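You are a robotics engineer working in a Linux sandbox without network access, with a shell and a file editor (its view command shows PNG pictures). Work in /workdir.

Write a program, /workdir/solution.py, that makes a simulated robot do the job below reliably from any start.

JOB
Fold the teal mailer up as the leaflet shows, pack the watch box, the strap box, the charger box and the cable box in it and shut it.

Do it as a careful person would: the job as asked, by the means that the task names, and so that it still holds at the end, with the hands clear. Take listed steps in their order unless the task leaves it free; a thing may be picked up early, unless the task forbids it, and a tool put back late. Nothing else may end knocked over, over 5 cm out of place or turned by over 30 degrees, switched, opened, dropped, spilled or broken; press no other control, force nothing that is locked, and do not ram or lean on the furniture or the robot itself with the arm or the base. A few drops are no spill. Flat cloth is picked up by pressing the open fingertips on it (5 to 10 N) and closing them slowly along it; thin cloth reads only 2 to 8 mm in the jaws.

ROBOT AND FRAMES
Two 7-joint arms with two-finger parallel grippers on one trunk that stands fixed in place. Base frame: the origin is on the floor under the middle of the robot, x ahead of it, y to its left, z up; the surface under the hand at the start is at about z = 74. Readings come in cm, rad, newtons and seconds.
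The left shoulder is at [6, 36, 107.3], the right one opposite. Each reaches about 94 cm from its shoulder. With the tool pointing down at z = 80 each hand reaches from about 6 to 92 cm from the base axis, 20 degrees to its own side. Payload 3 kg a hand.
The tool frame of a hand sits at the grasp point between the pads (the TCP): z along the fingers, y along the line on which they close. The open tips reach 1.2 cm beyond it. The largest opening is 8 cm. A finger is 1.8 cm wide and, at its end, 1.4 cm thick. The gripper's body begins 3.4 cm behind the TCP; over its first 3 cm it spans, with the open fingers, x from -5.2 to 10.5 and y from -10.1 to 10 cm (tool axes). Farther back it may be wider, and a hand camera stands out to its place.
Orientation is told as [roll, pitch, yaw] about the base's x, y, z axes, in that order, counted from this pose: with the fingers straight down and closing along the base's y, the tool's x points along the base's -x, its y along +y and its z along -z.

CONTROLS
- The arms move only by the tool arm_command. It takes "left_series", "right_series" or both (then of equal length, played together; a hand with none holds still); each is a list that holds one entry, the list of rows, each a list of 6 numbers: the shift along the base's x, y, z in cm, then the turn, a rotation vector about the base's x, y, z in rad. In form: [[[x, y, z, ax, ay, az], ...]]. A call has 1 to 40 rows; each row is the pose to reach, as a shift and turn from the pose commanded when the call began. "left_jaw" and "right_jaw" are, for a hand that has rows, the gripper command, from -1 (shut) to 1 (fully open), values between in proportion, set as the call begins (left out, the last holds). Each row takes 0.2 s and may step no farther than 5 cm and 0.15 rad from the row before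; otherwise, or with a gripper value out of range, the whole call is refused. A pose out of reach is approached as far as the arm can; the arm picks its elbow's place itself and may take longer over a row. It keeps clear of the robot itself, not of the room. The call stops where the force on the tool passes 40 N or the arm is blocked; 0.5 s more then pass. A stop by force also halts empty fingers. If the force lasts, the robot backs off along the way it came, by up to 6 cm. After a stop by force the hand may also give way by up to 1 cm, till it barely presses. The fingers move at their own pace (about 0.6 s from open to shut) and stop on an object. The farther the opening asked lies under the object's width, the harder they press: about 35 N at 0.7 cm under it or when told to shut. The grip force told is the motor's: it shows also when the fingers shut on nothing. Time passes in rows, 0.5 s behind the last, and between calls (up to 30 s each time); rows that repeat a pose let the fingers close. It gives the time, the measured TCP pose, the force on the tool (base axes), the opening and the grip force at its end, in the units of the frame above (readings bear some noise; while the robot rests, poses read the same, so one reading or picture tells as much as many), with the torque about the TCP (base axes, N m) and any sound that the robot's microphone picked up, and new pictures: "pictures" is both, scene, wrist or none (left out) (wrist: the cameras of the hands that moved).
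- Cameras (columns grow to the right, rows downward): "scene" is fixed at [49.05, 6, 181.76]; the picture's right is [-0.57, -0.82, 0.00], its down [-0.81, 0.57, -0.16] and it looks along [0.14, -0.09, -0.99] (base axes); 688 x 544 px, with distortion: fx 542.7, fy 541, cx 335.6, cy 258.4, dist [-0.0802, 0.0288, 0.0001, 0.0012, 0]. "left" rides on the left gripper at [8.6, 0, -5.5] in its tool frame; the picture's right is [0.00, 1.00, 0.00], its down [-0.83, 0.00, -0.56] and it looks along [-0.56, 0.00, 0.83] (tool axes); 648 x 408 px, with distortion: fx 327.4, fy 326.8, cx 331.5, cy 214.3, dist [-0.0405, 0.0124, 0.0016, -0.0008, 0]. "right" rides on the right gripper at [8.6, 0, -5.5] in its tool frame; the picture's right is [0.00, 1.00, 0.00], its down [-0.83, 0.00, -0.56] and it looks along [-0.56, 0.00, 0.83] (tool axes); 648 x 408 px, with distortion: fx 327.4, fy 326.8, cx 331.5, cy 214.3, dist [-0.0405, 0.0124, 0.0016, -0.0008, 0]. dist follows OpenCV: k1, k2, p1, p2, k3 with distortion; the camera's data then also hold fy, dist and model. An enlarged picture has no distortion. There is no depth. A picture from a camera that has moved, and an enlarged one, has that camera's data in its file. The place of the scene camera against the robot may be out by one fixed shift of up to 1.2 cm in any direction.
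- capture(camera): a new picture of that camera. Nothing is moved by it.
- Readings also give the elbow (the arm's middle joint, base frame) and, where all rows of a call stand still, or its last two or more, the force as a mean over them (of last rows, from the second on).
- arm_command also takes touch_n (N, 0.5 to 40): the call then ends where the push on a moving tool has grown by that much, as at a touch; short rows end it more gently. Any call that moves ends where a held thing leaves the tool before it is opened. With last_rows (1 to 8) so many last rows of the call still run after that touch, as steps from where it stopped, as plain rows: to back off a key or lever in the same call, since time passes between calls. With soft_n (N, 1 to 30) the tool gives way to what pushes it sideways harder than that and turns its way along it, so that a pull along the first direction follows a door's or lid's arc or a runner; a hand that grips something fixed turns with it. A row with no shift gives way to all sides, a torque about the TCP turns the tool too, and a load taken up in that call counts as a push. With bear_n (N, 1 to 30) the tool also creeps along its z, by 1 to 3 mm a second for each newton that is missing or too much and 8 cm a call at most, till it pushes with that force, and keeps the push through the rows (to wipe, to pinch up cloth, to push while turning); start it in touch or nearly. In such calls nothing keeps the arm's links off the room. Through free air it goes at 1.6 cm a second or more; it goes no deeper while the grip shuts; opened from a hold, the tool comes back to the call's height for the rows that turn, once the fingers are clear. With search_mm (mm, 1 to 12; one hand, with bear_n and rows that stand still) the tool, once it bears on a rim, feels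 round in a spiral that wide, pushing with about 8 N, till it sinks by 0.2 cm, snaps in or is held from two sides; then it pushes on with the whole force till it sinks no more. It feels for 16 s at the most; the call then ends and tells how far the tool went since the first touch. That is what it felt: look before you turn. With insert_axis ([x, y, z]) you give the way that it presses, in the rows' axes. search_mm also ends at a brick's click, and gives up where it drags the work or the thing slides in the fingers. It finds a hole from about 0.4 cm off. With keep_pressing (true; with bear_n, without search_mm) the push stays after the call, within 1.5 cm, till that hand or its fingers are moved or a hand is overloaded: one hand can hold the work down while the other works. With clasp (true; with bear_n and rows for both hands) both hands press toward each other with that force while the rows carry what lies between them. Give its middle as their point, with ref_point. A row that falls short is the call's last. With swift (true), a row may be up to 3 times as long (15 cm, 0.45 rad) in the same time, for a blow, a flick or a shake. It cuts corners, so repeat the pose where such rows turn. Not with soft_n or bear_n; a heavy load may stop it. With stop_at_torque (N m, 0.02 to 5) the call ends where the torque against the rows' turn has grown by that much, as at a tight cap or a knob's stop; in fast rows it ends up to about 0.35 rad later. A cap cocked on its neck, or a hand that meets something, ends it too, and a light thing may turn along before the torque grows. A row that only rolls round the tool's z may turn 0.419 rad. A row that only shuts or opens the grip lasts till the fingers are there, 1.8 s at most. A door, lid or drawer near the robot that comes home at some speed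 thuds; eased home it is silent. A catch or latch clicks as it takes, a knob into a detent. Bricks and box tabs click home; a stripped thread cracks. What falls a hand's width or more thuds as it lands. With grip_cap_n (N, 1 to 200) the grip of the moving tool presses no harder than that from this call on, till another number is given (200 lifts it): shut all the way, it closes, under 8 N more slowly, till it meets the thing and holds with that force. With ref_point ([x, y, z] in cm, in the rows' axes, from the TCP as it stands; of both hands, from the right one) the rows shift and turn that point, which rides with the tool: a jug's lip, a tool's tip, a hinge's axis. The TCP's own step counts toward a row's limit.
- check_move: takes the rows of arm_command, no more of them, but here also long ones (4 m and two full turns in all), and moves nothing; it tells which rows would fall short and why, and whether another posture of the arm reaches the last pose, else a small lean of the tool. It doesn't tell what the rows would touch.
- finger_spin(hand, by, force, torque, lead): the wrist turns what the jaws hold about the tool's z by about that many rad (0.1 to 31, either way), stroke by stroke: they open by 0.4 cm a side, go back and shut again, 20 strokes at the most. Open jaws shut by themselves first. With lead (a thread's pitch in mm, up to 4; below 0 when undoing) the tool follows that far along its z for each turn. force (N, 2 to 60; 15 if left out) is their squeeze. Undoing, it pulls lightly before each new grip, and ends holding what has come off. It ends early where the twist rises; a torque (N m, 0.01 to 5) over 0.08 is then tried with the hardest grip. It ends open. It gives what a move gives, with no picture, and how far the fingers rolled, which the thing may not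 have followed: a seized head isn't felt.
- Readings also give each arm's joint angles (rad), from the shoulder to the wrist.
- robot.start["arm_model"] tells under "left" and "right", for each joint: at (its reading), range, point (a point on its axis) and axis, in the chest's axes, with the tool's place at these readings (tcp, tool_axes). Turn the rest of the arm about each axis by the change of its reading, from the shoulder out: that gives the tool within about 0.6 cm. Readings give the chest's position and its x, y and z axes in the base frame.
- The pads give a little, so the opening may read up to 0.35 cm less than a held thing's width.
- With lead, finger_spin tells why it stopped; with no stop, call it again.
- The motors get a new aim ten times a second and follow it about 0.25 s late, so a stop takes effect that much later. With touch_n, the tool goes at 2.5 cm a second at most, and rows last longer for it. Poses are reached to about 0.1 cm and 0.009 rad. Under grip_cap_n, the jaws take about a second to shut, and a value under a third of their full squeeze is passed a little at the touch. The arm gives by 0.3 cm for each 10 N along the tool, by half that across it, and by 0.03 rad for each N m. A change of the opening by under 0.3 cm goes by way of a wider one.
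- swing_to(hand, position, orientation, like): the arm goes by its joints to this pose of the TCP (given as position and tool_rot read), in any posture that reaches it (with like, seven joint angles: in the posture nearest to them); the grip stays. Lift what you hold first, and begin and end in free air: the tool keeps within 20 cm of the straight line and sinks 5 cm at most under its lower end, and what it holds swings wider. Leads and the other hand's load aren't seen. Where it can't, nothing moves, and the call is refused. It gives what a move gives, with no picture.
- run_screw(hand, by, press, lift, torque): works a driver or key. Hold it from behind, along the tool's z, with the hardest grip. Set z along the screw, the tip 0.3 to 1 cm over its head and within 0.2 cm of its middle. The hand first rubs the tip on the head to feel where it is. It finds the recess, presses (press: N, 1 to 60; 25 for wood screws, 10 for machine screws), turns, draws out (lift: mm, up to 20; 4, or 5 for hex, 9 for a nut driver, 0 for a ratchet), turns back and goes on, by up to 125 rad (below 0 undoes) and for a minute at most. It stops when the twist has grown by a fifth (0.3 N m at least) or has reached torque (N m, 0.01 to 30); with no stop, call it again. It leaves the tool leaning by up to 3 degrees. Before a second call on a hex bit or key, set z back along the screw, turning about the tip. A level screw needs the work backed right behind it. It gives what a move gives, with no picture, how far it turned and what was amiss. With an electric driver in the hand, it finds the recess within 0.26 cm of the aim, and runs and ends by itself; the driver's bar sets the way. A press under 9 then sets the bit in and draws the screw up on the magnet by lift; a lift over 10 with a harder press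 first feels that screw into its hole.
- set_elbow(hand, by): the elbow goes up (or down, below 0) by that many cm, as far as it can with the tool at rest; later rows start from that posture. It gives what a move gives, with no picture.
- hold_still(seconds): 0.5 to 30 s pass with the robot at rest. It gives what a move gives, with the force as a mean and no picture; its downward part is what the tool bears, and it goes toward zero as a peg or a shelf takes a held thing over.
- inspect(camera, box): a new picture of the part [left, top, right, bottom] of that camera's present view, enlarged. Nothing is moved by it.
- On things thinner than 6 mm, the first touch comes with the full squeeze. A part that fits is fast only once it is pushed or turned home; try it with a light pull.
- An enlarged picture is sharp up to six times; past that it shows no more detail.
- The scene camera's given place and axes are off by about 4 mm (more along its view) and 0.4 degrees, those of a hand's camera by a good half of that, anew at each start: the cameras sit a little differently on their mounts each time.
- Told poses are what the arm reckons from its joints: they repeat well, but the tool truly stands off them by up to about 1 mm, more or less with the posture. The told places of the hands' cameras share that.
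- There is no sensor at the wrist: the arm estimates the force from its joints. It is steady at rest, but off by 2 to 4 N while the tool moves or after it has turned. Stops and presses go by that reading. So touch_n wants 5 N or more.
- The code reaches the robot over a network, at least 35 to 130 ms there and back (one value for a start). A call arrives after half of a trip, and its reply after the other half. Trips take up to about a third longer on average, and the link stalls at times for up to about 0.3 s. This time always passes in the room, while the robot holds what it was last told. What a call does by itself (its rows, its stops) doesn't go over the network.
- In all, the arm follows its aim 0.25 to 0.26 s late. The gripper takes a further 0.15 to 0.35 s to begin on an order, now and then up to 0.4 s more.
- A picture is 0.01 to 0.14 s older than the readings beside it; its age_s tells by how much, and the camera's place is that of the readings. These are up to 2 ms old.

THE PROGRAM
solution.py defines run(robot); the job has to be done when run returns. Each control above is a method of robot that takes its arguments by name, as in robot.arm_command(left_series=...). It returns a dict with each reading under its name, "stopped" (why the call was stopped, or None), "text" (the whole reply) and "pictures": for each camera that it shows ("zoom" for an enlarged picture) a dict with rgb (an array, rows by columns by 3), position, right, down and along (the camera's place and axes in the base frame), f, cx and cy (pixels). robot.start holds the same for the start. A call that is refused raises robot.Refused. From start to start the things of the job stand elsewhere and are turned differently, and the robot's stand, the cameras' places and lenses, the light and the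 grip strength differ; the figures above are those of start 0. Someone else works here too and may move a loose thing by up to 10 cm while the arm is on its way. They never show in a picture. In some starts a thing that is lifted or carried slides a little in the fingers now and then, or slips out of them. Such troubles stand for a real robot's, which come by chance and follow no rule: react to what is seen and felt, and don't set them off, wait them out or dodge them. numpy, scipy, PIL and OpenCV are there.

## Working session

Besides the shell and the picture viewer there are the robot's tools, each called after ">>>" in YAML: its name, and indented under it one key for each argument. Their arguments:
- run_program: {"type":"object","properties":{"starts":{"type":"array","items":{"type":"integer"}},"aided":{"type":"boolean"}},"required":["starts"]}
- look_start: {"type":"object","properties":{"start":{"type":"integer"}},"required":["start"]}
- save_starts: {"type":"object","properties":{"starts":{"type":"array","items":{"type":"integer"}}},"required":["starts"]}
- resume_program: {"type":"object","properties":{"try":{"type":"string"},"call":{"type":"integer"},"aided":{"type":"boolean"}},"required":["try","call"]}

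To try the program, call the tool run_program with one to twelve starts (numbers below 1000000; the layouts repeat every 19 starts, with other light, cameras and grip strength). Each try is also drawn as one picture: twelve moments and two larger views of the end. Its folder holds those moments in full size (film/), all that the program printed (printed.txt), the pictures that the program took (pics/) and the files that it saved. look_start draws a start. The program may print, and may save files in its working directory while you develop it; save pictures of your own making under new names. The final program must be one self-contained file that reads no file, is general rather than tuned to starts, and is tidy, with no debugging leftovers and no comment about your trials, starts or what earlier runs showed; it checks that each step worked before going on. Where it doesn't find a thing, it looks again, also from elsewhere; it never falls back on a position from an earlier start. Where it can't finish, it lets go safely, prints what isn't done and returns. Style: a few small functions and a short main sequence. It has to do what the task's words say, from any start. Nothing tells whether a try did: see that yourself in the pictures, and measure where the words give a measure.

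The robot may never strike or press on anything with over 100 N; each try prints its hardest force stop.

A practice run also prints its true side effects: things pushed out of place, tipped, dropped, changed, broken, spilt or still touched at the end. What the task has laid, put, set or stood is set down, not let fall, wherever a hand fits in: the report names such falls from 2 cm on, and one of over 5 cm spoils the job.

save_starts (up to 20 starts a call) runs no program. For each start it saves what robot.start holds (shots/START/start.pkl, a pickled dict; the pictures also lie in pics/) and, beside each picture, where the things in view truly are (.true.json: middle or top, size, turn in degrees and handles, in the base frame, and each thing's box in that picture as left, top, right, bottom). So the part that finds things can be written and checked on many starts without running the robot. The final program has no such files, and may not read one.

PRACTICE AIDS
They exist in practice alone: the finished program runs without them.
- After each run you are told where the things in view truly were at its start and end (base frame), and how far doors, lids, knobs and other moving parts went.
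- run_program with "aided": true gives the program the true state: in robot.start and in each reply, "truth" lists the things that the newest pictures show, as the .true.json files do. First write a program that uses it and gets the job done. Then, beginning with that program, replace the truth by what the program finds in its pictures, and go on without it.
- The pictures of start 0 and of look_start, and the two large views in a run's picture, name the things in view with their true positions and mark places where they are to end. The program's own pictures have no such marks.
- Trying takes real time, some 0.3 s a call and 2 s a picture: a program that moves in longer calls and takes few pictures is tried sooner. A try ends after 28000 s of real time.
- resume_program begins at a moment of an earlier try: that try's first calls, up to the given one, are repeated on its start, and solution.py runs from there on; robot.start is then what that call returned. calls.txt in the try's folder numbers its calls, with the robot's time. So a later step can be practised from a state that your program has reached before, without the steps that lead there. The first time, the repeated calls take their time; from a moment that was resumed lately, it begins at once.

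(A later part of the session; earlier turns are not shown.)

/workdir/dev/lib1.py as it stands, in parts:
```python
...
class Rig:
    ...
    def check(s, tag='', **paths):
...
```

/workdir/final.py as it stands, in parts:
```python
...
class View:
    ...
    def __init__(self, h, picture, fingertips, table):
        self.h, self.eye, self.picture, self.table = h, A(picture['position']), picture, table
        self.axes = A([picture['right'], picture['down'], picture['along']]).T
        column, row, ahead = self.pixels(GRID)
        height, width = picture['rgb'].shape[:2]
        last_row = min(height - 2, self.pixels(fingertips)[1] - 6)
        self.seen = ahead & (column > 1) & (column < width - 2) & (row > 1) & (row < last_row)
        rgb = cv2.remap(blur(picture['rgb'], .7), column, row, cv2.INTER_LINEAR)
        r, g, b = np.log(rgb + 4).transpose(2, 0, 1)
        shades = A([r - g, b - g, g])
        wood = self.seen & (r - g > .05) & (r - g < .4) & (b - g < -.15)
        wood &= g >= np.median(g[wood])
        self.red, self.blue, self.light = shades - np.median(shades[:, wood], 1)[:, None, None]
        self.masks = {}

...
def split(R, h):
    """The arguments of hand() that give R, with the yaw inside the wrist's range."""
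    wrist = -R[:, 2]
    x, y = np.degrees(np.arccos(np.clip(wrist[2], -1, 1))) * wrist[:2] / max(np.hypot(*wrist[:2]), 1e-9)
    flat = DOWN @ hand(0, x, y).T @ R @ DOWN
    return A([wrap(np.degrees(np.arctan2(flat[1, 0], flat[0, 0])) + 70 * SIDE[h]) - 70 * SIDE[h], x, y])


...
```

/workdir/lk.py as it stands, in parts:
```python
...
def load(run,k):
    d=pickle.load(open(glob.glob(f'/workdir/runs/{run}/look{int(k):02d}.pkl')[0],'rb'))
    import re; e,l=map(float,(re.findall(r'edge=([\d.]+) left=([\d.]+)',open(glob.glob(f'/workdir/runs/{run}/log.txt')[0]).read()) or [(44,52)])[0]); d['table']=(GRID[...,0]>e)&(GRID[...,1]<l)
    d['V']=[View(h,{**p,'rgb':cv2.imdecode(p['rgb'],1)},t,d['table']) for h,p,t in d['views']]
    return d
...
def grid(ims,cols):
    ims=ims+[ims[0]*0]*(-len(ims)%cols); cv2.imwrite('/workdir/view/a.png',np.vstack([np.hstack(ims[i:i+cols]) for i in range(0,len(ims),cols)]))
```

>>> run_program:
  starts: [300,301,302,303,304,305,306,307,308,309,310,311]
  aided: false

```text
start 300: the program ran to its end; ended at 959 s after 392 calls; force stops 0; side effects: none; picture: runs/067_start300/film.png
truly, at the start (base frame, cm): teal mailer middle [60.6, 10.6, 74.1], turned -86.0 degrees; watch box middle [53.8, 40.2, 74.9], turned -164.0 degrees; teal mailer inside top [61.0, 10.7, 74.3], turned -86.0 degrees; strap box middle [72.4, 37.2, 74.8], turned -116.0 degrees; charger box middle [67.3, -16.9, 74.9], turned 96.0 degrees; cable box middle [79.6, -12.3, 74.8], turned 35.0 degrees; teal mailer left front ear middle [51.5, 21.6, 74.1], turned to -0.0 degrees (shut 90.0, open 0.0); teal mailer left inner wall middle [59.4, 29.3, 74.1], turned to 0.0 degrees (shut 90.0, open 0.0); teal mailer right inner wall middle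 [61.7, -8.0, 74.1], turned to 0.0 degrees (shut 90.0, open 0.0); teal mailer left wall top middle [59.6, 26.1, 74.1], turned to 0.0 degrees (shut 90.0, open 0.0); teal mailer left outer wall middle [59.8, 22.9, 74.1], turned to -0.0 degrees (shut 90.0, open 0.0); teal mailer right wall top middle [61.5, -4.8, 74.1], turned to 0.0 degrees (shut 90.0, open 0.0); teal mailer right outer wall middle [61.3, -1.6, 74.1], turned to -0.0 degrees (shut 90.0, open 0.0); teal mailer right back ear middle [69.7, -0.3, 74.1], turned to 0.0 degrees (shut 90.0, open 0.0); teal mailer right front ear middle [52.9, -1.3, 74.1], turned to -0.0 degrees (shut 90.0, open 0.0); teal mailer front wall middle [52.1, 10.1, 74.1], turned to 0.0 degrees (shut 90.0, open 0.0)
truly, at the end (base frame, cm): teal mailer middle [59.1, 0.0, 74.1], turned -88.0 degrees
truly, parts that move: teal mailer left front ear turns from 90 (shut) to 0 (open) degrees: -0 at the start, -4.9 to 146.7 on the way, 89.5 at the end; teal mailer left inner wall turns from 90 (shut) to 0 (open) degrees: 0 at the start, 0 to 110.6 on the way, 91.6 at the end; teal mailer right inner wall turns from 90 (shut) to 0 (open) degrees: 0 at the start, 0 to 109.9 on the way, 91.7 at the end; teal mailer left wall top turns from 90 (shut) to 0 (open) degrees: 0 at the start, -0.4 to 88.7 on the way, 87.7 at the end; teal mailer left outer wall turns from 90 (shut) to 0 (open) degrees: -0 at the start, -0.6 to 90.5 on the way, 89.5 at the end; teal mailer right wall top turns from 90 (shut) to 0 (open) degrees: 0 at the start, -0.1 to 91.7 on the way, 87.6 at the end; teal mailer right outer wall turns from 90 (shut) to 0 (open) degrees: -0 at the start, -0 to 90.5 on the way, 89.5 at the end; teal mailer right back ear turns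 from 90 (shut) to 0 (open) degrees: 0 at the start, -21.2 to 125.9 on the way, 89.5 at the end

start 301: the program ran to its end; ended at 859 s after 362 calls; force stops 0; side effects: none; picture: runs/067_start301/film.png
truly, at the start (base frame, cm): teal mailer middle [60.6, -7.8, 74.1], turned -107.0 degrees; watch box middle [60.3, 27.5, 74.9], turned -46.0 degrees; teal mailer inside top [61.0, -8.0, 74.3], turned -107.0 degrees; strap box middle [51.9, 32.4, 74.8], turned 93.0 degrees; charger box middle [52.5, -34.4, 74.9], turned -54.0 degrees; cable box middle [64.5, -34.2, 74.8], turned 19.0 degrees; teal mailer right inner wall middle [55.1, -25.7, 74.1], turned to 0.0 degrees (shut 90.0, open 0.0); teal mailer right front ear middle [49.2, -16.3, 74.1], turned to -0.0 degrees (shut 90.0, open 0.0); teal mailer right wall top middle [56.0, -22.6, 74.1], turned to 0.0 degrees (shut 90.0, open 0.0); teal mailer right outer wall middle [57.0, -19.5, 74.1], turned to -0.0 degrees (shut 90.0, open 0.0); teal mailer right back ear middle [65.3, -21.3, 74.1], turned to 0.0 degrees (shut 90.0, open 0.0); teal mailer left front ear middle [56.0, 5.6, 74.1], turned to -0.0 degrees (shut 90.0, open 0.0); teal mailer left inner wall middle [66.1, 10.0, 74.1], turned to 0.0 degrees (shut 90.0, open 0.0); teal mailer left wall top middle [65.2, 6.9, 74.1], turned to 0.0 degrees (shut 90.0, open 0.0); teal mailer front wall middle [52.5, -5.3, 74.1], turned to 0.0 degrees (shut 90.0, open 0.0); teal mailer left outer wall middle [64.3, 3.9, 74.1], turned to -0.0 degrees (shut 90.0, open 0.0)
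truly, at the end (base frame, cm): 
truly, parts that move: teal mailer right inner wall turns from 90 (shut) to 0 (open) degrees: 0 at the start, 0 to 109.6 on the way, 90 at the end; teal mailer right front ear turns from 90 (shut) to 0 (open) degrees: -0 at the start, -7.5 to 147.6 on the way, 89.5 at the end; teal mailer right wall top turns from 90 (shut) to 0 (open) degrees: 0 at the start, -0.1 to 91.8 on the way, 89.3 at the end; teal mailer right outer wall turns from 90 (shut) to 0 (open) degrees: -0 at the start, -0 to 90.5 on the way, 89.5 at the end; teal mailer right back ear turns from 90 (shut) to 0 (open) degrees: 0 at the start, -23.5 to 126 on the way, 89.5 at the end; teal mailer left front ear turns from 90 (shut) to 0 (open) degrees: -0 at the start, -7.5 to 145 on the way, 89.5 at the end; teal mailer left inner wall turns from 90 (shut) to 0 (open) degrees: 0 at the start, 0 to 111.4 on the way, 91.8 at the end; teal mailer left wall top turns from 90 (shut) to 0 (open) degrees: 0 at the start, -0.4 to 88.7 on the way, 87.4 at the end

start 302: the program ran to its end; ended at 1095 s after 451 calls; force stops 0; side effects: none; picture: runs/067_start302/film.png
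truly, at the start (base frame, cm): teal mailer middle [72.0, 16.3, 74.1], turned 94.0 degrees; watch box middle [61.5, 36.1, 74.9], turned -91.0 degrees; teal mailer inside top [71.6, 16.3, 74.3], turned 94.0 degrees; strap box middle [50.3, 44.1, 74.8], turned -104.0 degrees; charger box middle [61.1, -7.8, 74.9], turned -109.0 degrees; cable box middle [80.1, -11.4, 74.8], turned 124.0 degrees; teal mailer right lid wing middle [54.2, 25.3, 74.1], turned to 0.0 degrees (shut 90.0, open 0.0); teal mailer tuck flap middle [47.1, 14.4, 74.1], turned to -0.0 degrees (shut 90.0, open 0.0); teal mailer right back ear middle [62.7, 27.1, 74.1], turned to 0.0 degrees (shut 90.0, open 0.0); teal mailer lid middle [55.1, 15.0, 74.1], turned to -0.0 degrees (shut 90.0, open 0.0); teal mailer left lid wing middle [55.8, 4.7, 74.1], turned to 0.0 degrees (shut 90.0, open 0.0); teal mailer left back ear middle [64.4, 4.2, 74.1], turned to 0.0 degrees (shut 90.0, open 0.0); teal mailer back wall middle [63.4, 15.6, 74.1], turned to -0.0 degrees (shut 90.0, open 0.0); teal mailer left inner wall middle [73.4, -2.3, 74.1], turned to 0.0 degrees (shut 90.0, open 0.0); teal mailer left wall top middle [73.1, 0.9, 74.1], turned to 0.0 degrees (shut 90.0, open 0.0); teal mailer right wall top middle [70.8, 31.7, 74.1], turned to 0.0 degrees (shut 90.0, open 0.0)
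truly, at the end (base frame, cm): 
truly, parts that move: teal mailer right lid wing turns from 90 (shut) to 0 (open) degrees: 0 at the start, 0 to 164.2 on the way, 93.1 at the end; teal mailer tuck flap turns from 90 (shut) to 0 (open) degrees: -0 at the start, -0 to 108.7 on the way, 85.9 at the end; teal mailer right back ear turns from 90 (shut) to 0 (open) degrees: 0 at the start, -20.9 to 123.2 on the way, 89.5 at the end; teal mailer lid turns from 90 (shut) to 0 (open) degrees: -0 at the start, -96.3 to 93.5 on the way, 93.4 at the end; teal mailer left lid wing turns from 90 (shut) to 0 (open) degrees: 0 at the start, -0.1 to 168.9 on the way, 98.7 at the end; teal mailer left back ear turns from 90 (shut) to 0 (open) degrees: 0 at the start, -20.9 to 125.2 on the way, 89.5 at the end; teal mailer back wall turns from 90 (shut) to 0 (open) degrees: -0 at the start, -0 to 145.4 on the way, 89 at the end; teal mailer left inner wall turns from 90 (shut) to 0 (open) degrees: 0 at the start, 0 to 110.7 on the way, 86.3 at the end
park: the cable box was not gripped
pack: the strap box slipped
pack: the strap box was not gripped

start 303: the program ran to its end; ended at 890 s after 364 calls; force stops 0; side effects: none; picture: runs/067_start303/film.png
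truly, at the start (base frame, cm): teal mailer middle [60.6, 2.0, 74.1], turned -95.0 degrees; watch box middle [56.3, 32.6, 74.9], turned -164.0 degrees; teal mailer inside top [61.0, 2.0, 74.3], turned -95.0 degrees; strap box middle [71.3, 32.8, 74.8], turned 56.0 degrees; charger box middle [60.3, -32.6, 74.9], turned 13.0 degrees; cable box middle [75.2, -21.1, 74.8], turned -90.0 degrees; teal mailer right inner wall middle [59.1, -16.6, 74.1], turned to 0.0 degrees (shut 90.0, open 0.0); teal mailer right wall top middle [59.4, -13.5, 74.1], turned to 0.0 degrees (shut 90.0, open 0.0); teal mailer right outer wall middle [59.7, -10.2, 74.1], turned to -0.0 degrees (shut 90.0, open 0.0); teal mailer right front ear middle [51.3, -8.8, 74.1], turned to -0.0 degrees (shut 90.0, open 0.0); teal mailer left front ear middle [53.1, 14.1, 74.1], turned to -0.0 degrees (shut 90.0, open 0.0); teal mailer right back ear middle [68.1, -10.1, 74.1], turned to 0.0 degrees (shut 90.0, open 0.0); teal mailer left inner wall middle [62.1, 20.6, 74.1], turned to 0.0 degrees (shut 90.0, open 0.0); teal mailer left wall top middle [61.9, 17.4, 74.1], turned to 0.0 degrees (shut 90.0, open 0.0); teal mailer left outer wall middle [61.6, 14.2, 74.1], turned to -0.0 degrees (shut 90.0, open 0.0); teal mailer front wall middle [52.1, 2.7, 74.1], turned to 0.0 degrees (shut 90.0, open 0.0)
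truly, at the end (base frame, cm): teal mailer middle [58.7, 0.0, 74.1], turned -89.0 degrees
truly, parts that move: teal mailer right inner wall turns from 90 (shut) to 0 (open) degrees: 0 at the start, 0 to 109.2 on the way, 90.4 at the end; teal mailer right wall top turns from 90 (shut) to 0 (open) degrees: 0 at the start, -0.1 to 91.7 on the way, 88.9 at the end; teal mailer right outer wall turns from 90 (shut) to 0 (open) degrees: -0 at the start, -0 to 90.4 on the way, 89.5 at the end; teal mailer right front ear turns from 90 (shut) to 0 (open) degrees: -0 at the start, -8.3 to 146.2 on the way, 89.5 at the end; teal mailer left front ear turns from 90 (shut) to 0 (open) degrees: -0 at the start, -8.3 to 145 on the way, 89.5 at the end; teal mailer right back ear turns from 90 (shut) to 0 (open) degrees: 0 at the start, -20.8 to 125.1 on the way, 89.5 at the end; teal mailer left inner wall turns from 90 (shut) to 0 (open) degrees: 0 at the start, 0 to 111.4 on the way, 91.4 at the end; teal mailer left wall top turns from 90 (shut) to 0 (open) degrees: 0 at the start, -0.4 to 88.6 on the way, 87.9 at the end

start 304: the program ran to its end; ended at 857 s after 362 calls; force stops 0; side effects: none; picture: runs/067_start304/film.png
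truly, at the start (base frame, cm): teal mailer middle [60.5, 3.0, 74.1], turned -90.0 degrees; watch box middle [68.0, 39.3, 74.9], turned 104.0 degrees; teal mailer inside top [60.9, 3.0, 74.3], turned -90.0 degrees; strap box middle [69.9, 27.1, 74.8], turned 104.0 degrees; charger box middle [76.2, -34.9, 74.9], turned -120.0 degrees; cable box middle [55.4, -30.4, 74.8], turned 123.0 degrees; teal mailer left front ear middle [52.1, 14.5, 74.1], turned to -0.0 degrees (shut 90.0, open 0.0); teal mailer left inner wall middle [60.5, 21.7, 74.1], turned to 0.0 degrees (shut 90.0, open 0.0); teal mailer left wall top middle [60.5, 18.5, 74.1], turned to 0.0 degrees (shut 90.0, open 0.0); teal mailer right inner wall middle [60.5, -15.6, 74.1], turned to 0.0 degrees (shut 90.0, open 0.0); teal mailer left outer wall middle [60.5, 15.3, 74.1], turned to -0.0 degrees (shut 90.0, open 0.0); teal mailer right wall top middle [60.5, -12.5, 74.1], turned to 0.0 degrees (shut 90.0, open 0.0); teal mailer right outer wall middle [60.5, -9.2, 74.1], turned to -0.0 degrees (shut 90.0, open 0.0); teal mailer front wall middle [52.0, 3.0, 74.1], turned to 0.0 degrees (shut 90.0, open 0.0); teal mailer right front ear middle [52.1, -8.5, 74.1], turned to -0.0 degrees (shut 90.0, open 0.0); teal mailer right back ear middle [68.9, -8.5, 74.1], turned to 0.0 degrees (shut 90.0, open 0.0)
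truly, at the end (base frame, cm): 
truly, parts that move: teal mailer left front ear turns from 90 (shut) to 0 (open) degrees: -0 at the start, -5.5 to 145 on the way, 89.5 at the end; teal mailer left inner wall turns from 90 (shut) to 0 (open) degrees: 0 at the start, 0 to 110.3 on the way, 91.4 at the end; teal mailer left wall top turns from 90 (shut) to 0 (open) degrees: 0 at the start, -0.4 to 88.8 on the way, 87.8 at the end; teal mailer right inner wall turns from 90 (shut) to 0 (open) degrees: 0 at the start, 0 to 109 on the way, 91 at the end; teal mailer left outer wall turns from 90 (shut) to 0 (open) degrees: -0 at the start, -0.7 to 90.5 on the way, 89.5 at the end; teal mailer right wall top turns from 90 (shut) to 0 (open) degrees: 0 at the start, -0.2 to 91.4 on the way, 88.3 at the end; teal mailer right outer wall turns from 90 (shut) to 0 (open) degrees: -0 at the start, -0 to 90.5 on the way, 89.5 at the end; teal mailer front wall turns from 90 (shut) to 0 (open) degrees: 0 at the start, 0 to 137.5 on the way, 89 at the end

start 305: the program ran to its end; ended at 1023 s after 417 calls; force stops 0; side effects: none; picture: runs/067_start305/film.png
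truly, at the start (base frame, cm): teal mailer middle [75.4, -15.7, 74.1], turned 114.0 degrees; watch box middle [53.4, 26.1, 74.9], turned 36.0 degrees; teal mailer inside top [75.0, -15.8, 74.3], turned 114.0 degrees; strap box middle [79.3, 29.6, 74.8], turned -173.0 degrees; charger box middle [64.2, -39.7, 74.9], turned -154.0 degrees; cable box middle [50.4, -33.1, 74.8], turned -70.0 degrees; teal mailer tuck flap middle [52.7, -25.9, 74.1], turned to -0.0 degrees (shut 90.0, open 0.0); teal mailer left lid wing middle [64.1, -32.1, 74.1], turned to 0.0 degrees (shut 90.0, open 0.0); teal mailer lid middle [60.0, -22.6, 74.1], turned to -0.0 degrees (shut 90.0, open 0.0); teal mailer right inner wall middle [67.7, 1.3, 74.1], turned to 0.0 degrees (shut 90.0, open 0.0); teal mailer right lid wing middle [55.6, -13.3, 74.1], turned to 0.0 degrees (shut 90.0, open 0.0); teal mailer left back ear middle [72.5, -29.6, 74.1], turned to 0.0 degrees (shut 90.0, open 0.0); teal mailer back wall middle [67.6, -19.2, 74.1], turned to -0.0 degrees (shut 90.0, open 0.0); teal mailer right wall top middle [69.0, -1.6, 74.1], turned to 0.0 degrees (shut 90.0, open 0.0); teal mailer right outer wall middle [70.4, -4.5, 74.1], turned to -0.0 degrees (shut 90.0, open 0.0); teal mailer right back ear middle [63.0, -8.7, 74.1], turned to 0.0 degrees (shut 90.0, open 0.0)
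truly, at the end (base frame, cm): teal mailer middle [58.2, 0.2, 74.1], turned -88.0 degrees
truly, parts that move: teal mailer tuck flap turns from 90 (shut) to 0 (open) degrees: -0 at the start, -0 to 116 on the way, 88.5 at the end; teal mailer left lid wing turns from 90 (shut) to 0 (open) degrees: 0 at the start, 0 to 166.2 on the way, 96.5 at the end; teal mailer lid turns from 90 (shut) to 0 (open) degrees: -0 at the start, -96.5 to 91.1 on the way, 91.1 at the end; teal mailer right inner wall turns from 90 (shut) to 0 (open) degrees: 0 at the start, 0 to 109 on the way, 90.3 at the end; teal mailer right lid wing turns from 90 (shut) to 0 (open) degrees: 0 at the start, 0 to 165.5 on the way, 93.2 at the end; teal mailer left back ear turns from 90 (shut) to 0 (open) degrees: 0 at the start, -23.5 to 125.4 on the way, 89.5 at the end; teal mailer back wall turns from 90 (shut) to 0 (open) degrees: -0 at the start, -0 to 146.4 on the way, 91.3 at the end; teal mailer right wall top turns from 90 (shut) to 0 (open) degrees: 0 at the start, -0.1 to 91.5 on the way, 89 at the end

start 306: the program ran to its end; ended at 942 s after 381 calls; force stops 0; side effects: none; picture: runs/067_start306/film.png
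truly, at the start (base frame, cm): teal mailer middle [67.7, 0.0, 74.1], turned 30.0 degrees; watch box middle [70.4, 37.8, 74.9], turned 101.0 degrees; teal mailer inside top [67.5, 0.3, 74.3], turned 30.0 degrees; strap box middle [50.2, 34.4, 74.8], turned -108.0 degrees; charger box middle [80.3, -34.1, 74.9], turned 20.0 degrees; cable box middle [67.7, -18.0, 74.8], turned -72.0 degrees; teal mailer left front ear middle [62.0, -13.1, 74.1], turned to -0.0 degrees (shut 90.0, open 0.0); teal mailer left wall top middle [54.3, -7.8, 74.1], turned to 0.0 degrees (shut 90.0, open 0.0); teal mailer left inner wall middle [51.5, -9.4, 74.1], turned to 0.0 degrees (shut 90.0, open 0.0); teal mailer left outer wall middle [57.1, -6.2, 74.1], turned to -0.0 degrees (shut 90.0, open 0.0); teal mailer front wall middle [72.0, -7.4, 74.1], turned to 0.0 degrees (shut 90.0, open 0.0); teal mailer tuck flap middle [55.1, 21.6, 74.1], turned to -0.0 degrees (shut 90.0, open 0.0); yellow lead middle [77.7, -43.2, 74.2]; teal mailer left back ear middle [53.5, 1.5, 74.1], turned to 0.0 degrees (shut 90.0, open 0.0); teal mailer right lid wing middle [68.0, 19.9, 74.1], turned to 0.0 degrees (shut 90.0, open 0.0); teal mailer lid middle [59.1, 14.6, 74.1], turned to -0.0 degrees (shut 90.0, open 0.0)
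truly, at the end (base frame, cm): 
truly, parts that move: teal mailer left front ear turns from 90 (shut) to 0 (open) degrees: -0 at the start, -8.4 to 146.4 on the way, 89.5 at the end; teal mailer left wall top turns from 90 (shut) to 0 (open) degrees: 0 at the start, -0.5 to 89 on the way, 87.7 at the end; teal mailer left inner wall turns from 90 (shut) to 0 (open) degrees: 0 at the start, 0 to 110.1 on the way, 91.6 at the end; teal mailer left outer wall turns from 90 (shut) to 0 (open) degrees: -0 at the start, -0.7 to 90.5 on the way, 89.5 at the end; teal mailer front wall turns from 90 (shut) to 0 (open) degrees: 0 at the start, -0.1 to 138.9 on the way, 89 at the end; teal mailer tuck flap turns from 90 (shut) to 0 (open) degrees: -0 at the start, -0 to 110.3 on the way, 88.5 at the end; teal mailer left back ear turns from 90 (shut) to 0 (open) degrees: 0 at the start, -22.1 to 127 on the way, 89.5 at the end; teal mailer right lid wing turns from 90 (shut) to 0 (open) degrees: 0 at the start, 0 to 164.6 on the way, 93.5 at the end

start 307: the program ran to its end; ended at 945 s after 396 calls; force stops 0; side effects: none; picture: runs/067_start307/film.png
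truly, at the start (base frame, cm): teal mailer middle [74.1, -6.5, 74.1], turned 100.0 degrees; watch box middle [60.7, 25.6, 74.9], turned 70.0 degrees; teal mailer inside top [73.7, -6.6, 74.3], turned 100.0 degrees; strap box middle [70.0, 31.3, 74.8], turned -112.0 degrees; charger box middle [75.8, -33.7, 74.9], turned 24.0 degrees; cable box middle [84.1, -39.1, 74.8], turned 142.0 degrees; teal mailer right inner wall middle [71.0, 11.9, 74.1], turned to 0.0 degrees (shut 90.0, open 0.0); teal mailer left lid wing middle [59.0, -19.5, 74.1], turned to 0.0 degrees (shut 90.0, open 0.0); teal mailer right wall top middle [71.6, 8.8, 74.1], turned to 0.0 degrees (shut 90.0, open 0.0); teal mailer tuck flap middle [49.5, -10.6, 74.1], turned to -0.0 degrees (shut 90.0, open 0.0); teal mailer right outer wall middle [72.1, 5.6, 74.1], turned to -0.0 degrees (shut 90.0, open 0.0); teal mailer right back ear middle [63.9, 3.4, 74.1], turned to 0.0 degrees (shut 90.0, open 0.0); teal mailer lid middle [57.4, -9.3, 74.1], turned to -0.0 degrees (shut 90.0, open 0.0); teal mailer left back ear middle [67.7, -19.2, 74.1], turned to 0.0 degrees (shut 90.0, open 0.0); teal mailer right front ear middle [80.5, 6.2, 74.1], turned to -0.0 degrees (shut 90.0, open 0.0); teal mailer right lid wing middle [55.6, 0.9, 74.1], turned to 0.0 degrees (shut 90.0, open 0.0)
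truly, at the end (base frame, cm): 
truly, parts that move: teal mailer right inner wall turns from 90 (shut) to 0 (open) degrees: 0 at the start, 0 to 109.6 on the way, 90.9 at the end; teal mailer left lid wing turns from 90 (shut) to 0 (open) degrees: 0 at the start, -0.1 to 166.7 on the way, 96.8 at the end; teal mailer right wall top turns from 90 (shut) to 0 (open) degrees: 0 at the start, -0.1 to 91.3 on the way, 88.4 at the end; teal mailer tuck flap turns from 90 (shut) to 0 (open) degrees: -0 at the start, -0 to 107.9 on the way, 88.3 at the end; teal mailer right outer wall turns from 90 (shut) to 0 (open) degrees: -0 at the start, -0 to 90.4 on the way, 89.5 at the end; teal mailer right back ear turns from 90 (shut) to 0 (open) degrees: 0 at the start, -17.7 to 123.3 on the way, 89.5 at the end; teal mailer lid turns from 90 (shut) to 0 (open) degrees: -0 at the start, -97.2 to 91.3 on the way, 91.3 at the end; teal mailer left back ear turns from 90 (shut) to 0 (open) degrees: 0 at the start, -17.7 to 125.6 on the way, 89.5 at the end

start 308: the program ran to its end; ended at 998 s after 416 calls; force stops 0; side effects: none; picture: runs/067_start308/film.png
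truly, at the start (base frame, cm): teal mailer middle [72.3, 1.0, 74.1], turned 67.0 degrees; watch box middle [61.9, 28.8, 74.9], turned 24.0 degrees; teal mailer inside top [72.0, 1.1, 74.3], turned 67.0 degrees; strap box middle [74.7, 29.5, 74.8], turned 74.0 degrees; charger box middle [51.6, -25.5, 74.9], turned -61.0 degrees; cable box middle [67.2, -30.9, 74.8], turned 176.0 degrees; teal mailer right lid wing middle [60.6, 17.0, 74.1], turned to 0.0 degrees (shut 90.0, open 0.0); teal mailer right back ear middle [69.0, 14.8, 74.1], turned to 0.0 degrees (shut 90.0, open 0.0); teal mailer left inner wall middle [65.2, -16.3, 74.1], turned to 0.0 degrees (shut 90.0, open 0.0); teal mailer left back ear middle [60.2, -6.4, 74.1], turned to 0.0 degrees (shut 90.0, open 0.0); teal mailer left wall top middle [66.4, -13.3, 74.1], turned to 0.0 degrees (shut 90.0, open 0.0); teal mailer right inner wall middle [79.5, 18.2, 74.1], turned to 0.0 degrees (shut 90.0, open 0.0); teal mailer left lid wing middle [52.7, -2.0, 74.1], turned to 0.0 degrees (shut 90.0, open 0.0); teal mailer right wall top middle [78.3, 15.3, 74.1], turned to 0.0 degrees (shut 90.0, open 0.0); teal mailer tuck flap middle [49.3, 10.6, 74.1], turned to -0.0 degrees (shut 90.0, open 0.0); teal mailer lid middle [56.7, 7.5, 74.1], turned to -0.0 degrees (shut 90.0, open 0.0)
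truly, at the end (base frame, cm): 
truly, parts that move: teal mailer right lid wing turns from 90 (shut) to 0 (open) degrees: 0 at the start, 0 to 165.7 on the way, 93.6 at the end; teal mailer right back ear turns from 90 (shut) to 0 (open) degrees: 0 at the start, -21.8 to 124.8 on the way, 89.5 at the end; teal mailer left inner wall turns from 90 (shut) to 0 (open) degrees: 0 at the start, 0 to 110.7 on the way, 91.7 at the end; teal mailer left back ear turns from 90 (shut) to 0 (open) degrees: 0 at the start, -21.8 to 124.5 on the way, 89.5 at the end; teal mailer left wall top turns from 90 (shut) to 0 (open) degrees: 0 at the start, -0.4 to 88.5 on the way, 87.5 at the end; teal mailer right inner wall turns from 90 (shut) to 0 (open) degrees: 0 at the start, 0 to 108.8 on the way, 90.4 at the end; teal mailer left lid wing turns from 90 (shut) to 0 (open) degrees: 0 at the start, 0 to 166.2 on the way, 96.3 at the end; teal mailer right wall top turns from 90 (shut) to 0 (open) degrees: 0 at the start, -0.1 to 91.6 on the way, 88.9 at the end

start 309: the program ran to its end; ended at 950 s after 389 calls; force stops 0; side effects: none; picture: runs/067_start309/film.png
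truly, at the start (base frame, cm): teal mailer middle [66.8, 10.4, 74.1], turned 179.0 degrees; watch box middle [63.0, 30.3, 74.9], turned 7.0 degrees; teal mailer inside top [66.8, 10.0, 74.3], turned 179.0 degrees; strap box middle [75.4, 29.3, 74.8], turned -129.0 degrees; charger box middle [74.2, -23.8, 74.9], turned -136.0 degrees; cable box middle [64.0, -34.7, 74.8], turned -154.0 degrees; teal mailer front wall middle [67.0, 18.9, 74.1], turned to 0.0 degrees (shut 90.0, open 0.0); teal mailer right front ear middle [55.5, 19.0, 74.1], turned to -0.0 degrees (shut 90.0, open 0.0); teal mailer right outer wall middle [54.6, 10.6, 74.1], turned to -0.0 degrees (shut 90.0, open 0.0); teal mailer right wall top middle [51.4, 10.7, 74.1], turned to 0.0 degrees (shut 90.0, open 0.0); teal mailer left front ear middle [78.5, 18.7, 74.1], turned to -0.0 degrees (shut 90.0, open 0.0); teal mailer right inner wall middle [48.2, 10.7, 74.1], turned to 0.0 degrees (shut 90.0, open 0.0); teal mailer right lid wing middle [56.3, -6.5, 74.1], turned to 0.0 degrees (shut 90.0, open 0.0); teal mailer tuck flap middle [66.5, -14.5, 74.1], turned to -0.0 degrees (shut 90.0, open 0.0); teal mailer left outer wall middle [79.1, 10.2, 74.1], turned to -0.0 degrees (shut 90.0, open 0.0); teal mailer right back ear middle [55.2, 2.2, 74.1], turned to 0.0 degrees (shut 90.0, open 0.0)
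truly, at the end (base frame, cm): 
truly, parts that move: teal mailer front wall turns from 90 (shut) to 0 (open) degrees: 0 at the start, -0.5 to 138.6 on the way, 89 at the end; teal mailer right front ear turns from 90 (shut) to 0 (open) degrees: -0 at the start, -7.9 to 144.9 on the way, 89.5 at the end; teal mailer right outer wall turns from 90 (shut) to 0 (open) degrees: -0 at the start, -0 to 90.5 on the way, 89.5 at the end; teal mailer right wall top turns from 90 (shut) to 0 (open) degrees: 0 at the start, -0.1 to 91.6 on the way, 88.3 at the end; teal mailer left front ear turns from 90 (shut) to 0 (open) degrees: -0 at the start, -7.9 to 146.5 on the way, 89.5 at the end; teal mailer right inner wall turns from 90 (shut) to 0 (open) degrees: 0 at the start, 0 to 109.3 on the way, 91 at the end; teal mailer right lid wing turns from 90 (shut) to 0 (open) degrees: 0 at the start, 0 to 167.1 on the way, 93.9 at the end; teal mailer tuck flap turns from 90 (shut) to 0 (open) degrees: -0 at the start, -0 to 120.3 on the way, 88.5 at the end

start 310: the program ran to its end; ended at 842 s after 351 calls; force stops 0; side effects: none; picture: runs/067_start310/film.png
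truly, at the start (base frame, cm): teal mailer middle [60.0, -4.8, 74.1], turned -81.0 degrees; watch box middle [57.2, 33.4, 74.9], turned 44.0 degrees; teal mailer inside top [60.4, -4.8, 74.3], turned -81.0 degrees; strap box middle [66.6, 28.2, 74.8], turned 101.0 degrees; charger box middle [79.8, -29.8, 74.9], turned 109.0 degrees; cable box middle [71.8, -34.7, 74.8], turned -91.0 degrees; teal mailer left inner wall middle [57.0, 13.6, 74.1], turned to 0.0 degrees (shut 90.0, open 0.0); teal mailer left wall top middle [57.5, 10.5, 74.1], turned to 0.0 degrees (shut 90.0, open 0.0); teal mailer left front ear middle [49.9, 5.2, 74.1], turned to -0.0 degrees (shut 90.0, open 0.0); teal mailer left outer wall middle [58.0, 7.3, 74.1], turned to -0.0 degrees (shut 90.0, open 0.0); teal mailer right inner wall middle [63.0, -23.3, 74.1], turned to 0.0 degrees (shut 90.0, open 0.0); teal mailer right wall top middle [62.5, -20.1, 74.1], turned to 0.0 degrees (shut 90.0, open 0.0); teal mailer left back ear middle [66.5, 7.8, 74.1], turned to 0.0 degrees (shut 90.0, open 0.0); teal mailer right outer wall middle [61.9, -16.9, 74.1], turned to -0.0 degrees (shut 90.0, open 0.0); teal mailer right front ear middle [53.5, -17.5, 74.1], turned to -0.0 degrees (shut 90.0, open 0.0); teal mailer right back ear middle [70.1, -14.8, 74.1], turned to 0.0 degrees (shut 90.0, open 0.0)
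truly, at the end (base frame, cm): 
truly, parts that move: teal mailer left inner wall turns from 90 (shut) to 0 (open) degrees: 0 at the start, 0 to 109.7 on the way, 91.2 at the end; teal mailer left wall top turns from 90 (shut) to 0 (open) degrees: 0 at the start, -0.5 to 88.7 on the way, 88.1 at the end; teal mailer left front ear turns from 90 (shut) to 0 (open) degrees: -0 at the start, -7 to 144.9 on the way, 89.5 at the end; teal mailer left outer wall turns from 90 (shut) to 0 (open) degrees: -0 at the start, -0.8 to 90.5 on the way, 89.5 at the end; teal mailer right inner wall turns from 90 (shut) to 0 (open) degrees: 0 at the start, 0 to 107.1 on the way, 90.4 at the end; teal mailer right wall top turns from 90 (shut) to 0 (open) degrees: 0 at the start, -0.1 to 91.6 on the way, 88.9 at the end; teal mailer left back ear turns from 90 (shut) to 0 (open) degrees: 0 at the start, -20.6 to 125 on the way, 89.5 at the end; teal mailer right outer wall turns from 90 (shut) to 0 (open) degrees: -0 at the start, -0 to 90.5 on the way, 89.5 at the end

start 311: the program ran to its end; ended at 877 s after 362 calls; force stops 0; side effects: none; picture: runs/067_start311/film.png
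truly, at the start (base frame, cm): teal mailer middle [60.5, -2.0, 74.1], turned -90.0 degrees; watch box middle [71.3, 37.6, 74.9], turned -13.0 degrees; teal mailer inside top [60.9, -2.0, 74.3], turned -90.0 degrees; strap box middle [61.7, 29.5, 74.8], turned -75.0 degrees; charger box middle [54.2, -35.3, 74.9], turned 171.0 degrees; cable box middle [61.4, -28.6, 74.8], turned 145.0 degrees; teal mailer right inner wall middle [60.5, -20.6, 74.1], turned to 0.0 degrees (shut 90.0, open 0.0); teal mailer right wall top middle [60.5, -17.5, 74.1], turned to 0.0 degrees (shut 90.0, open 0.0); teal mailer right outer wall middle [60.5, -14.2, 74.1], turned to -0.0 degrees (shut 90.0, open 0.0); teal mailer right front ear middle [52.1, -13.5, 74.1], turned to -0.0 degrees (shut 90.0, open 0.0); teal mailer left inner wall middle [60.5, 16.7, 74.1], turned to 0.0 degrees (shut 90.0, open 0.0); teal mailer right back ear middle [68.9, -13.5, 74.1], turned to 0.0 degrees (shut 90.0, open 0.0); teal mailer left wall top middle [60.5, 13.5, 74.1], turned to 0.0 degrees (shut 90.0, open 0.0); teal mailer left outer wall middle [60.5, 10.3, 74.1], turned to -0.0 degrees (shut 90.0, open 0.0); teal mailer left front ear middle [52.1, 9.5, 74.1], turned to -0.0 degrees (shut 90.0, open 0.0); teal mailer front wall middle [52.0, -2.0, 74.1], turned to 0.0 degrees (shut 90.0, open 0.0)
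truly, at the end (base frame, cm): 
truly, parts that move: teal mailer right inner wall turns from 90 (shut) to 0 (open) degrees: 0 at the start, 0 to 104.1 on the way, 89.8 at the end; teal mailer right wall top turns from 90 (shut) to 0 (open) degrees: 0 at the start, -0.1 to 92 on the way, 89.5 at the end; teal mailer right outer wall turns from 90 (shut) to 0 (open) degrees: -0 at the start, -0 to 90.4 on the way, 89.5 at the end; teal mailer right front ear turns from 90 (shut) to 0 (open) degrees: -0 at the start, -8.1 to 147.4 on the way, 89.5 at the end; teal mailer left inner wall turns from 90 (shut) to 0 (open) degrees: 0 at the start, 0 to 110 on the way, 91.1 at the end; teal mailer right back ear turns from 90 (shut) to 0 (open) degrees: 0 at the start, -22.8 to 124 on the way, 89.5 at the end; teal mailer left wall top turns from 90 (shut) to 0 (open) degrees: 0 at the start, -0.4 to 88.8 on the way, 88.2 at the end; teal mailer left outer wall turns from 90 (shut) to 0 (open) degrees: -0 at the start, -1.1 to 90.5 on the way, 89.5 at the end
```

```bash
cd /workdir; ls runs/067_start300 runs/067_start300/film; ls runs/067_start300/pics | tail -30; tail -32 runs/067_start300/calls.txt | cut -c1-150; for s in 300 301 302 303 304 305 306 307 308 309 310 311; do echo "$s: $(cat runs/067_start$s/printed.txt | tr '\n' ';')"; done
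```

```text
runs/067_start300:
calls.txt
film
film.png
pics
printed.txt
solution.py

runs/067_start300/film:
00_0s.png
01_44s.png
02_70s.png
03_118s.png
04_156s.png
05_234s.png
06_293s.png
07_424s.png
08_526s.png
09_731s.png
10_856s.png
11_959s.png
371_left.json
371_left.png
384_left.json
384_left.png
385_right.json
385_right.png
390_left.json
390_left.png
391_right.json
391_right.png
393_right.json
393_right.png
406_left.json
406_left.png
407_right.json
407_right.png
409_right.json
409_right.png
422_left.json
422_left.png
423_right.json
423_right.png
439_left.json
439_left.png
440_right.json
440_right.png
442_left.json
442_left.png
443_right.json
443_right.png
361 883.8 s arm_command
362 885.4 s arm_command
363 887.6 s arm_command
364 889.0 s arm_command
365 893.9 s arm_command
366 896.9 s arm_command
367 897.8 s arm_command
368 899.8 s arm_command
369 901.6 s arm_command
370 904.0 s arm_command
371 907.7 s arm_command
372 907.8 s capture
373 908.0 s capture
374 914.9 s arm_command
375 916.5 s arm_command
376 917.6 s arm_command
377 919.7 s arm_command
378 924.9 s arm_command
379 928.9 s arm_command
380 930.5 s arm_command
381 931.7 s arm_command
382 933.6 s arm_command
383 939.2 s hold_still
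384 941.6 s arm_command
385 943.8 s arm_command
386 946.6 s arm_command
387 953.7 s arm_command
388 953.8 s capture
389 953.9 s capture
390 958.4 s arm_command
391 958.5 s capture
392 958.7 s capture
300: 
301: 
302: park: the cable box was not gripped;pack: the strap box slipped;pack: the strap box was not gripped;
303: 
304: 
305: 
306: 
307: 
308: 
309: 
310: 
311: 
```

```bash
cd /workdir; cat > dev/check.py <<'E'
"""usage: check.py RUNPREFIX -> view/a.png: per try the contents before shutting and the end, from the program's own pictures"""
import sys,glob,json,cv2,numpy as np
def crop(f,half=15,size=200):
    j=json.load(open(f[:-4]+'.json')); im=cv2.imread(f)
    ax=np.array([j['right'],j['down'],j['along']]); P=np.array([59,0,77.])-j['position']; d=ax@P
    u,v=j['cx']+j['f']*d[0]/d[2], j['cy']+j['f']*d[1]/d[2]; r=j['f']*half/d[2]
    M=np.array([[size/(2*r),0,size/2-u*size/(2*r)],[0,size/(2*r),size/2-v*size/(2*r)]])
    return cv2.warpAffine(im,M,(size,size),flags=cv2.INTER_CUBIC)
tiles=[]
for d in sorted(glob.glob(f'/workdir/runs/{sys.argv[1]}_*')):
    p=sorted(glob.glob(d+'/pics/*.png'))
    t=np.hstack([crop(p[i],h,260) for i,h in ((-6,14),(-5,14),(-4,15))])
    t=(255*(t/255.)**.7).astype(np.uint8)
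    cv2.putText(t,d.split('start')[-1],(4,18),0,.6,(0,255,255),2); tiles.append(t)
while len(tiles)%2: tiles.append(tiles[0]*0)
cv2.imwrite('/workdir/view/a.png',np.vstack([np.hstack(tiles[i:i+2]) for i in range(0,len(tiles),2)]))
ends=[]
for d in sorted(glob.glob(f'/workdir/runs/{sys.argv[1]}_*')):
    t=cv2.imread(sorted(glob.glob(d+'/film/*.png'))[-1]); t=cv2.resize(t,(430,340),interpolation=cv2.INTER_AREA)
    cv2.putText(t,d.split('start')[-1],(4,18),0,.6,(0,255,255),2); ends.append(t)
while len(ends)%4: ends.append(ends[0]*0)
cv2.imwrite('/workdir/view/b.png',np.vstack([np.hstack(ends[i:i+4]) for i in range(0,len(ends),4)]))
E
python3 dev/check.py 067
```

```text
(no output)
```

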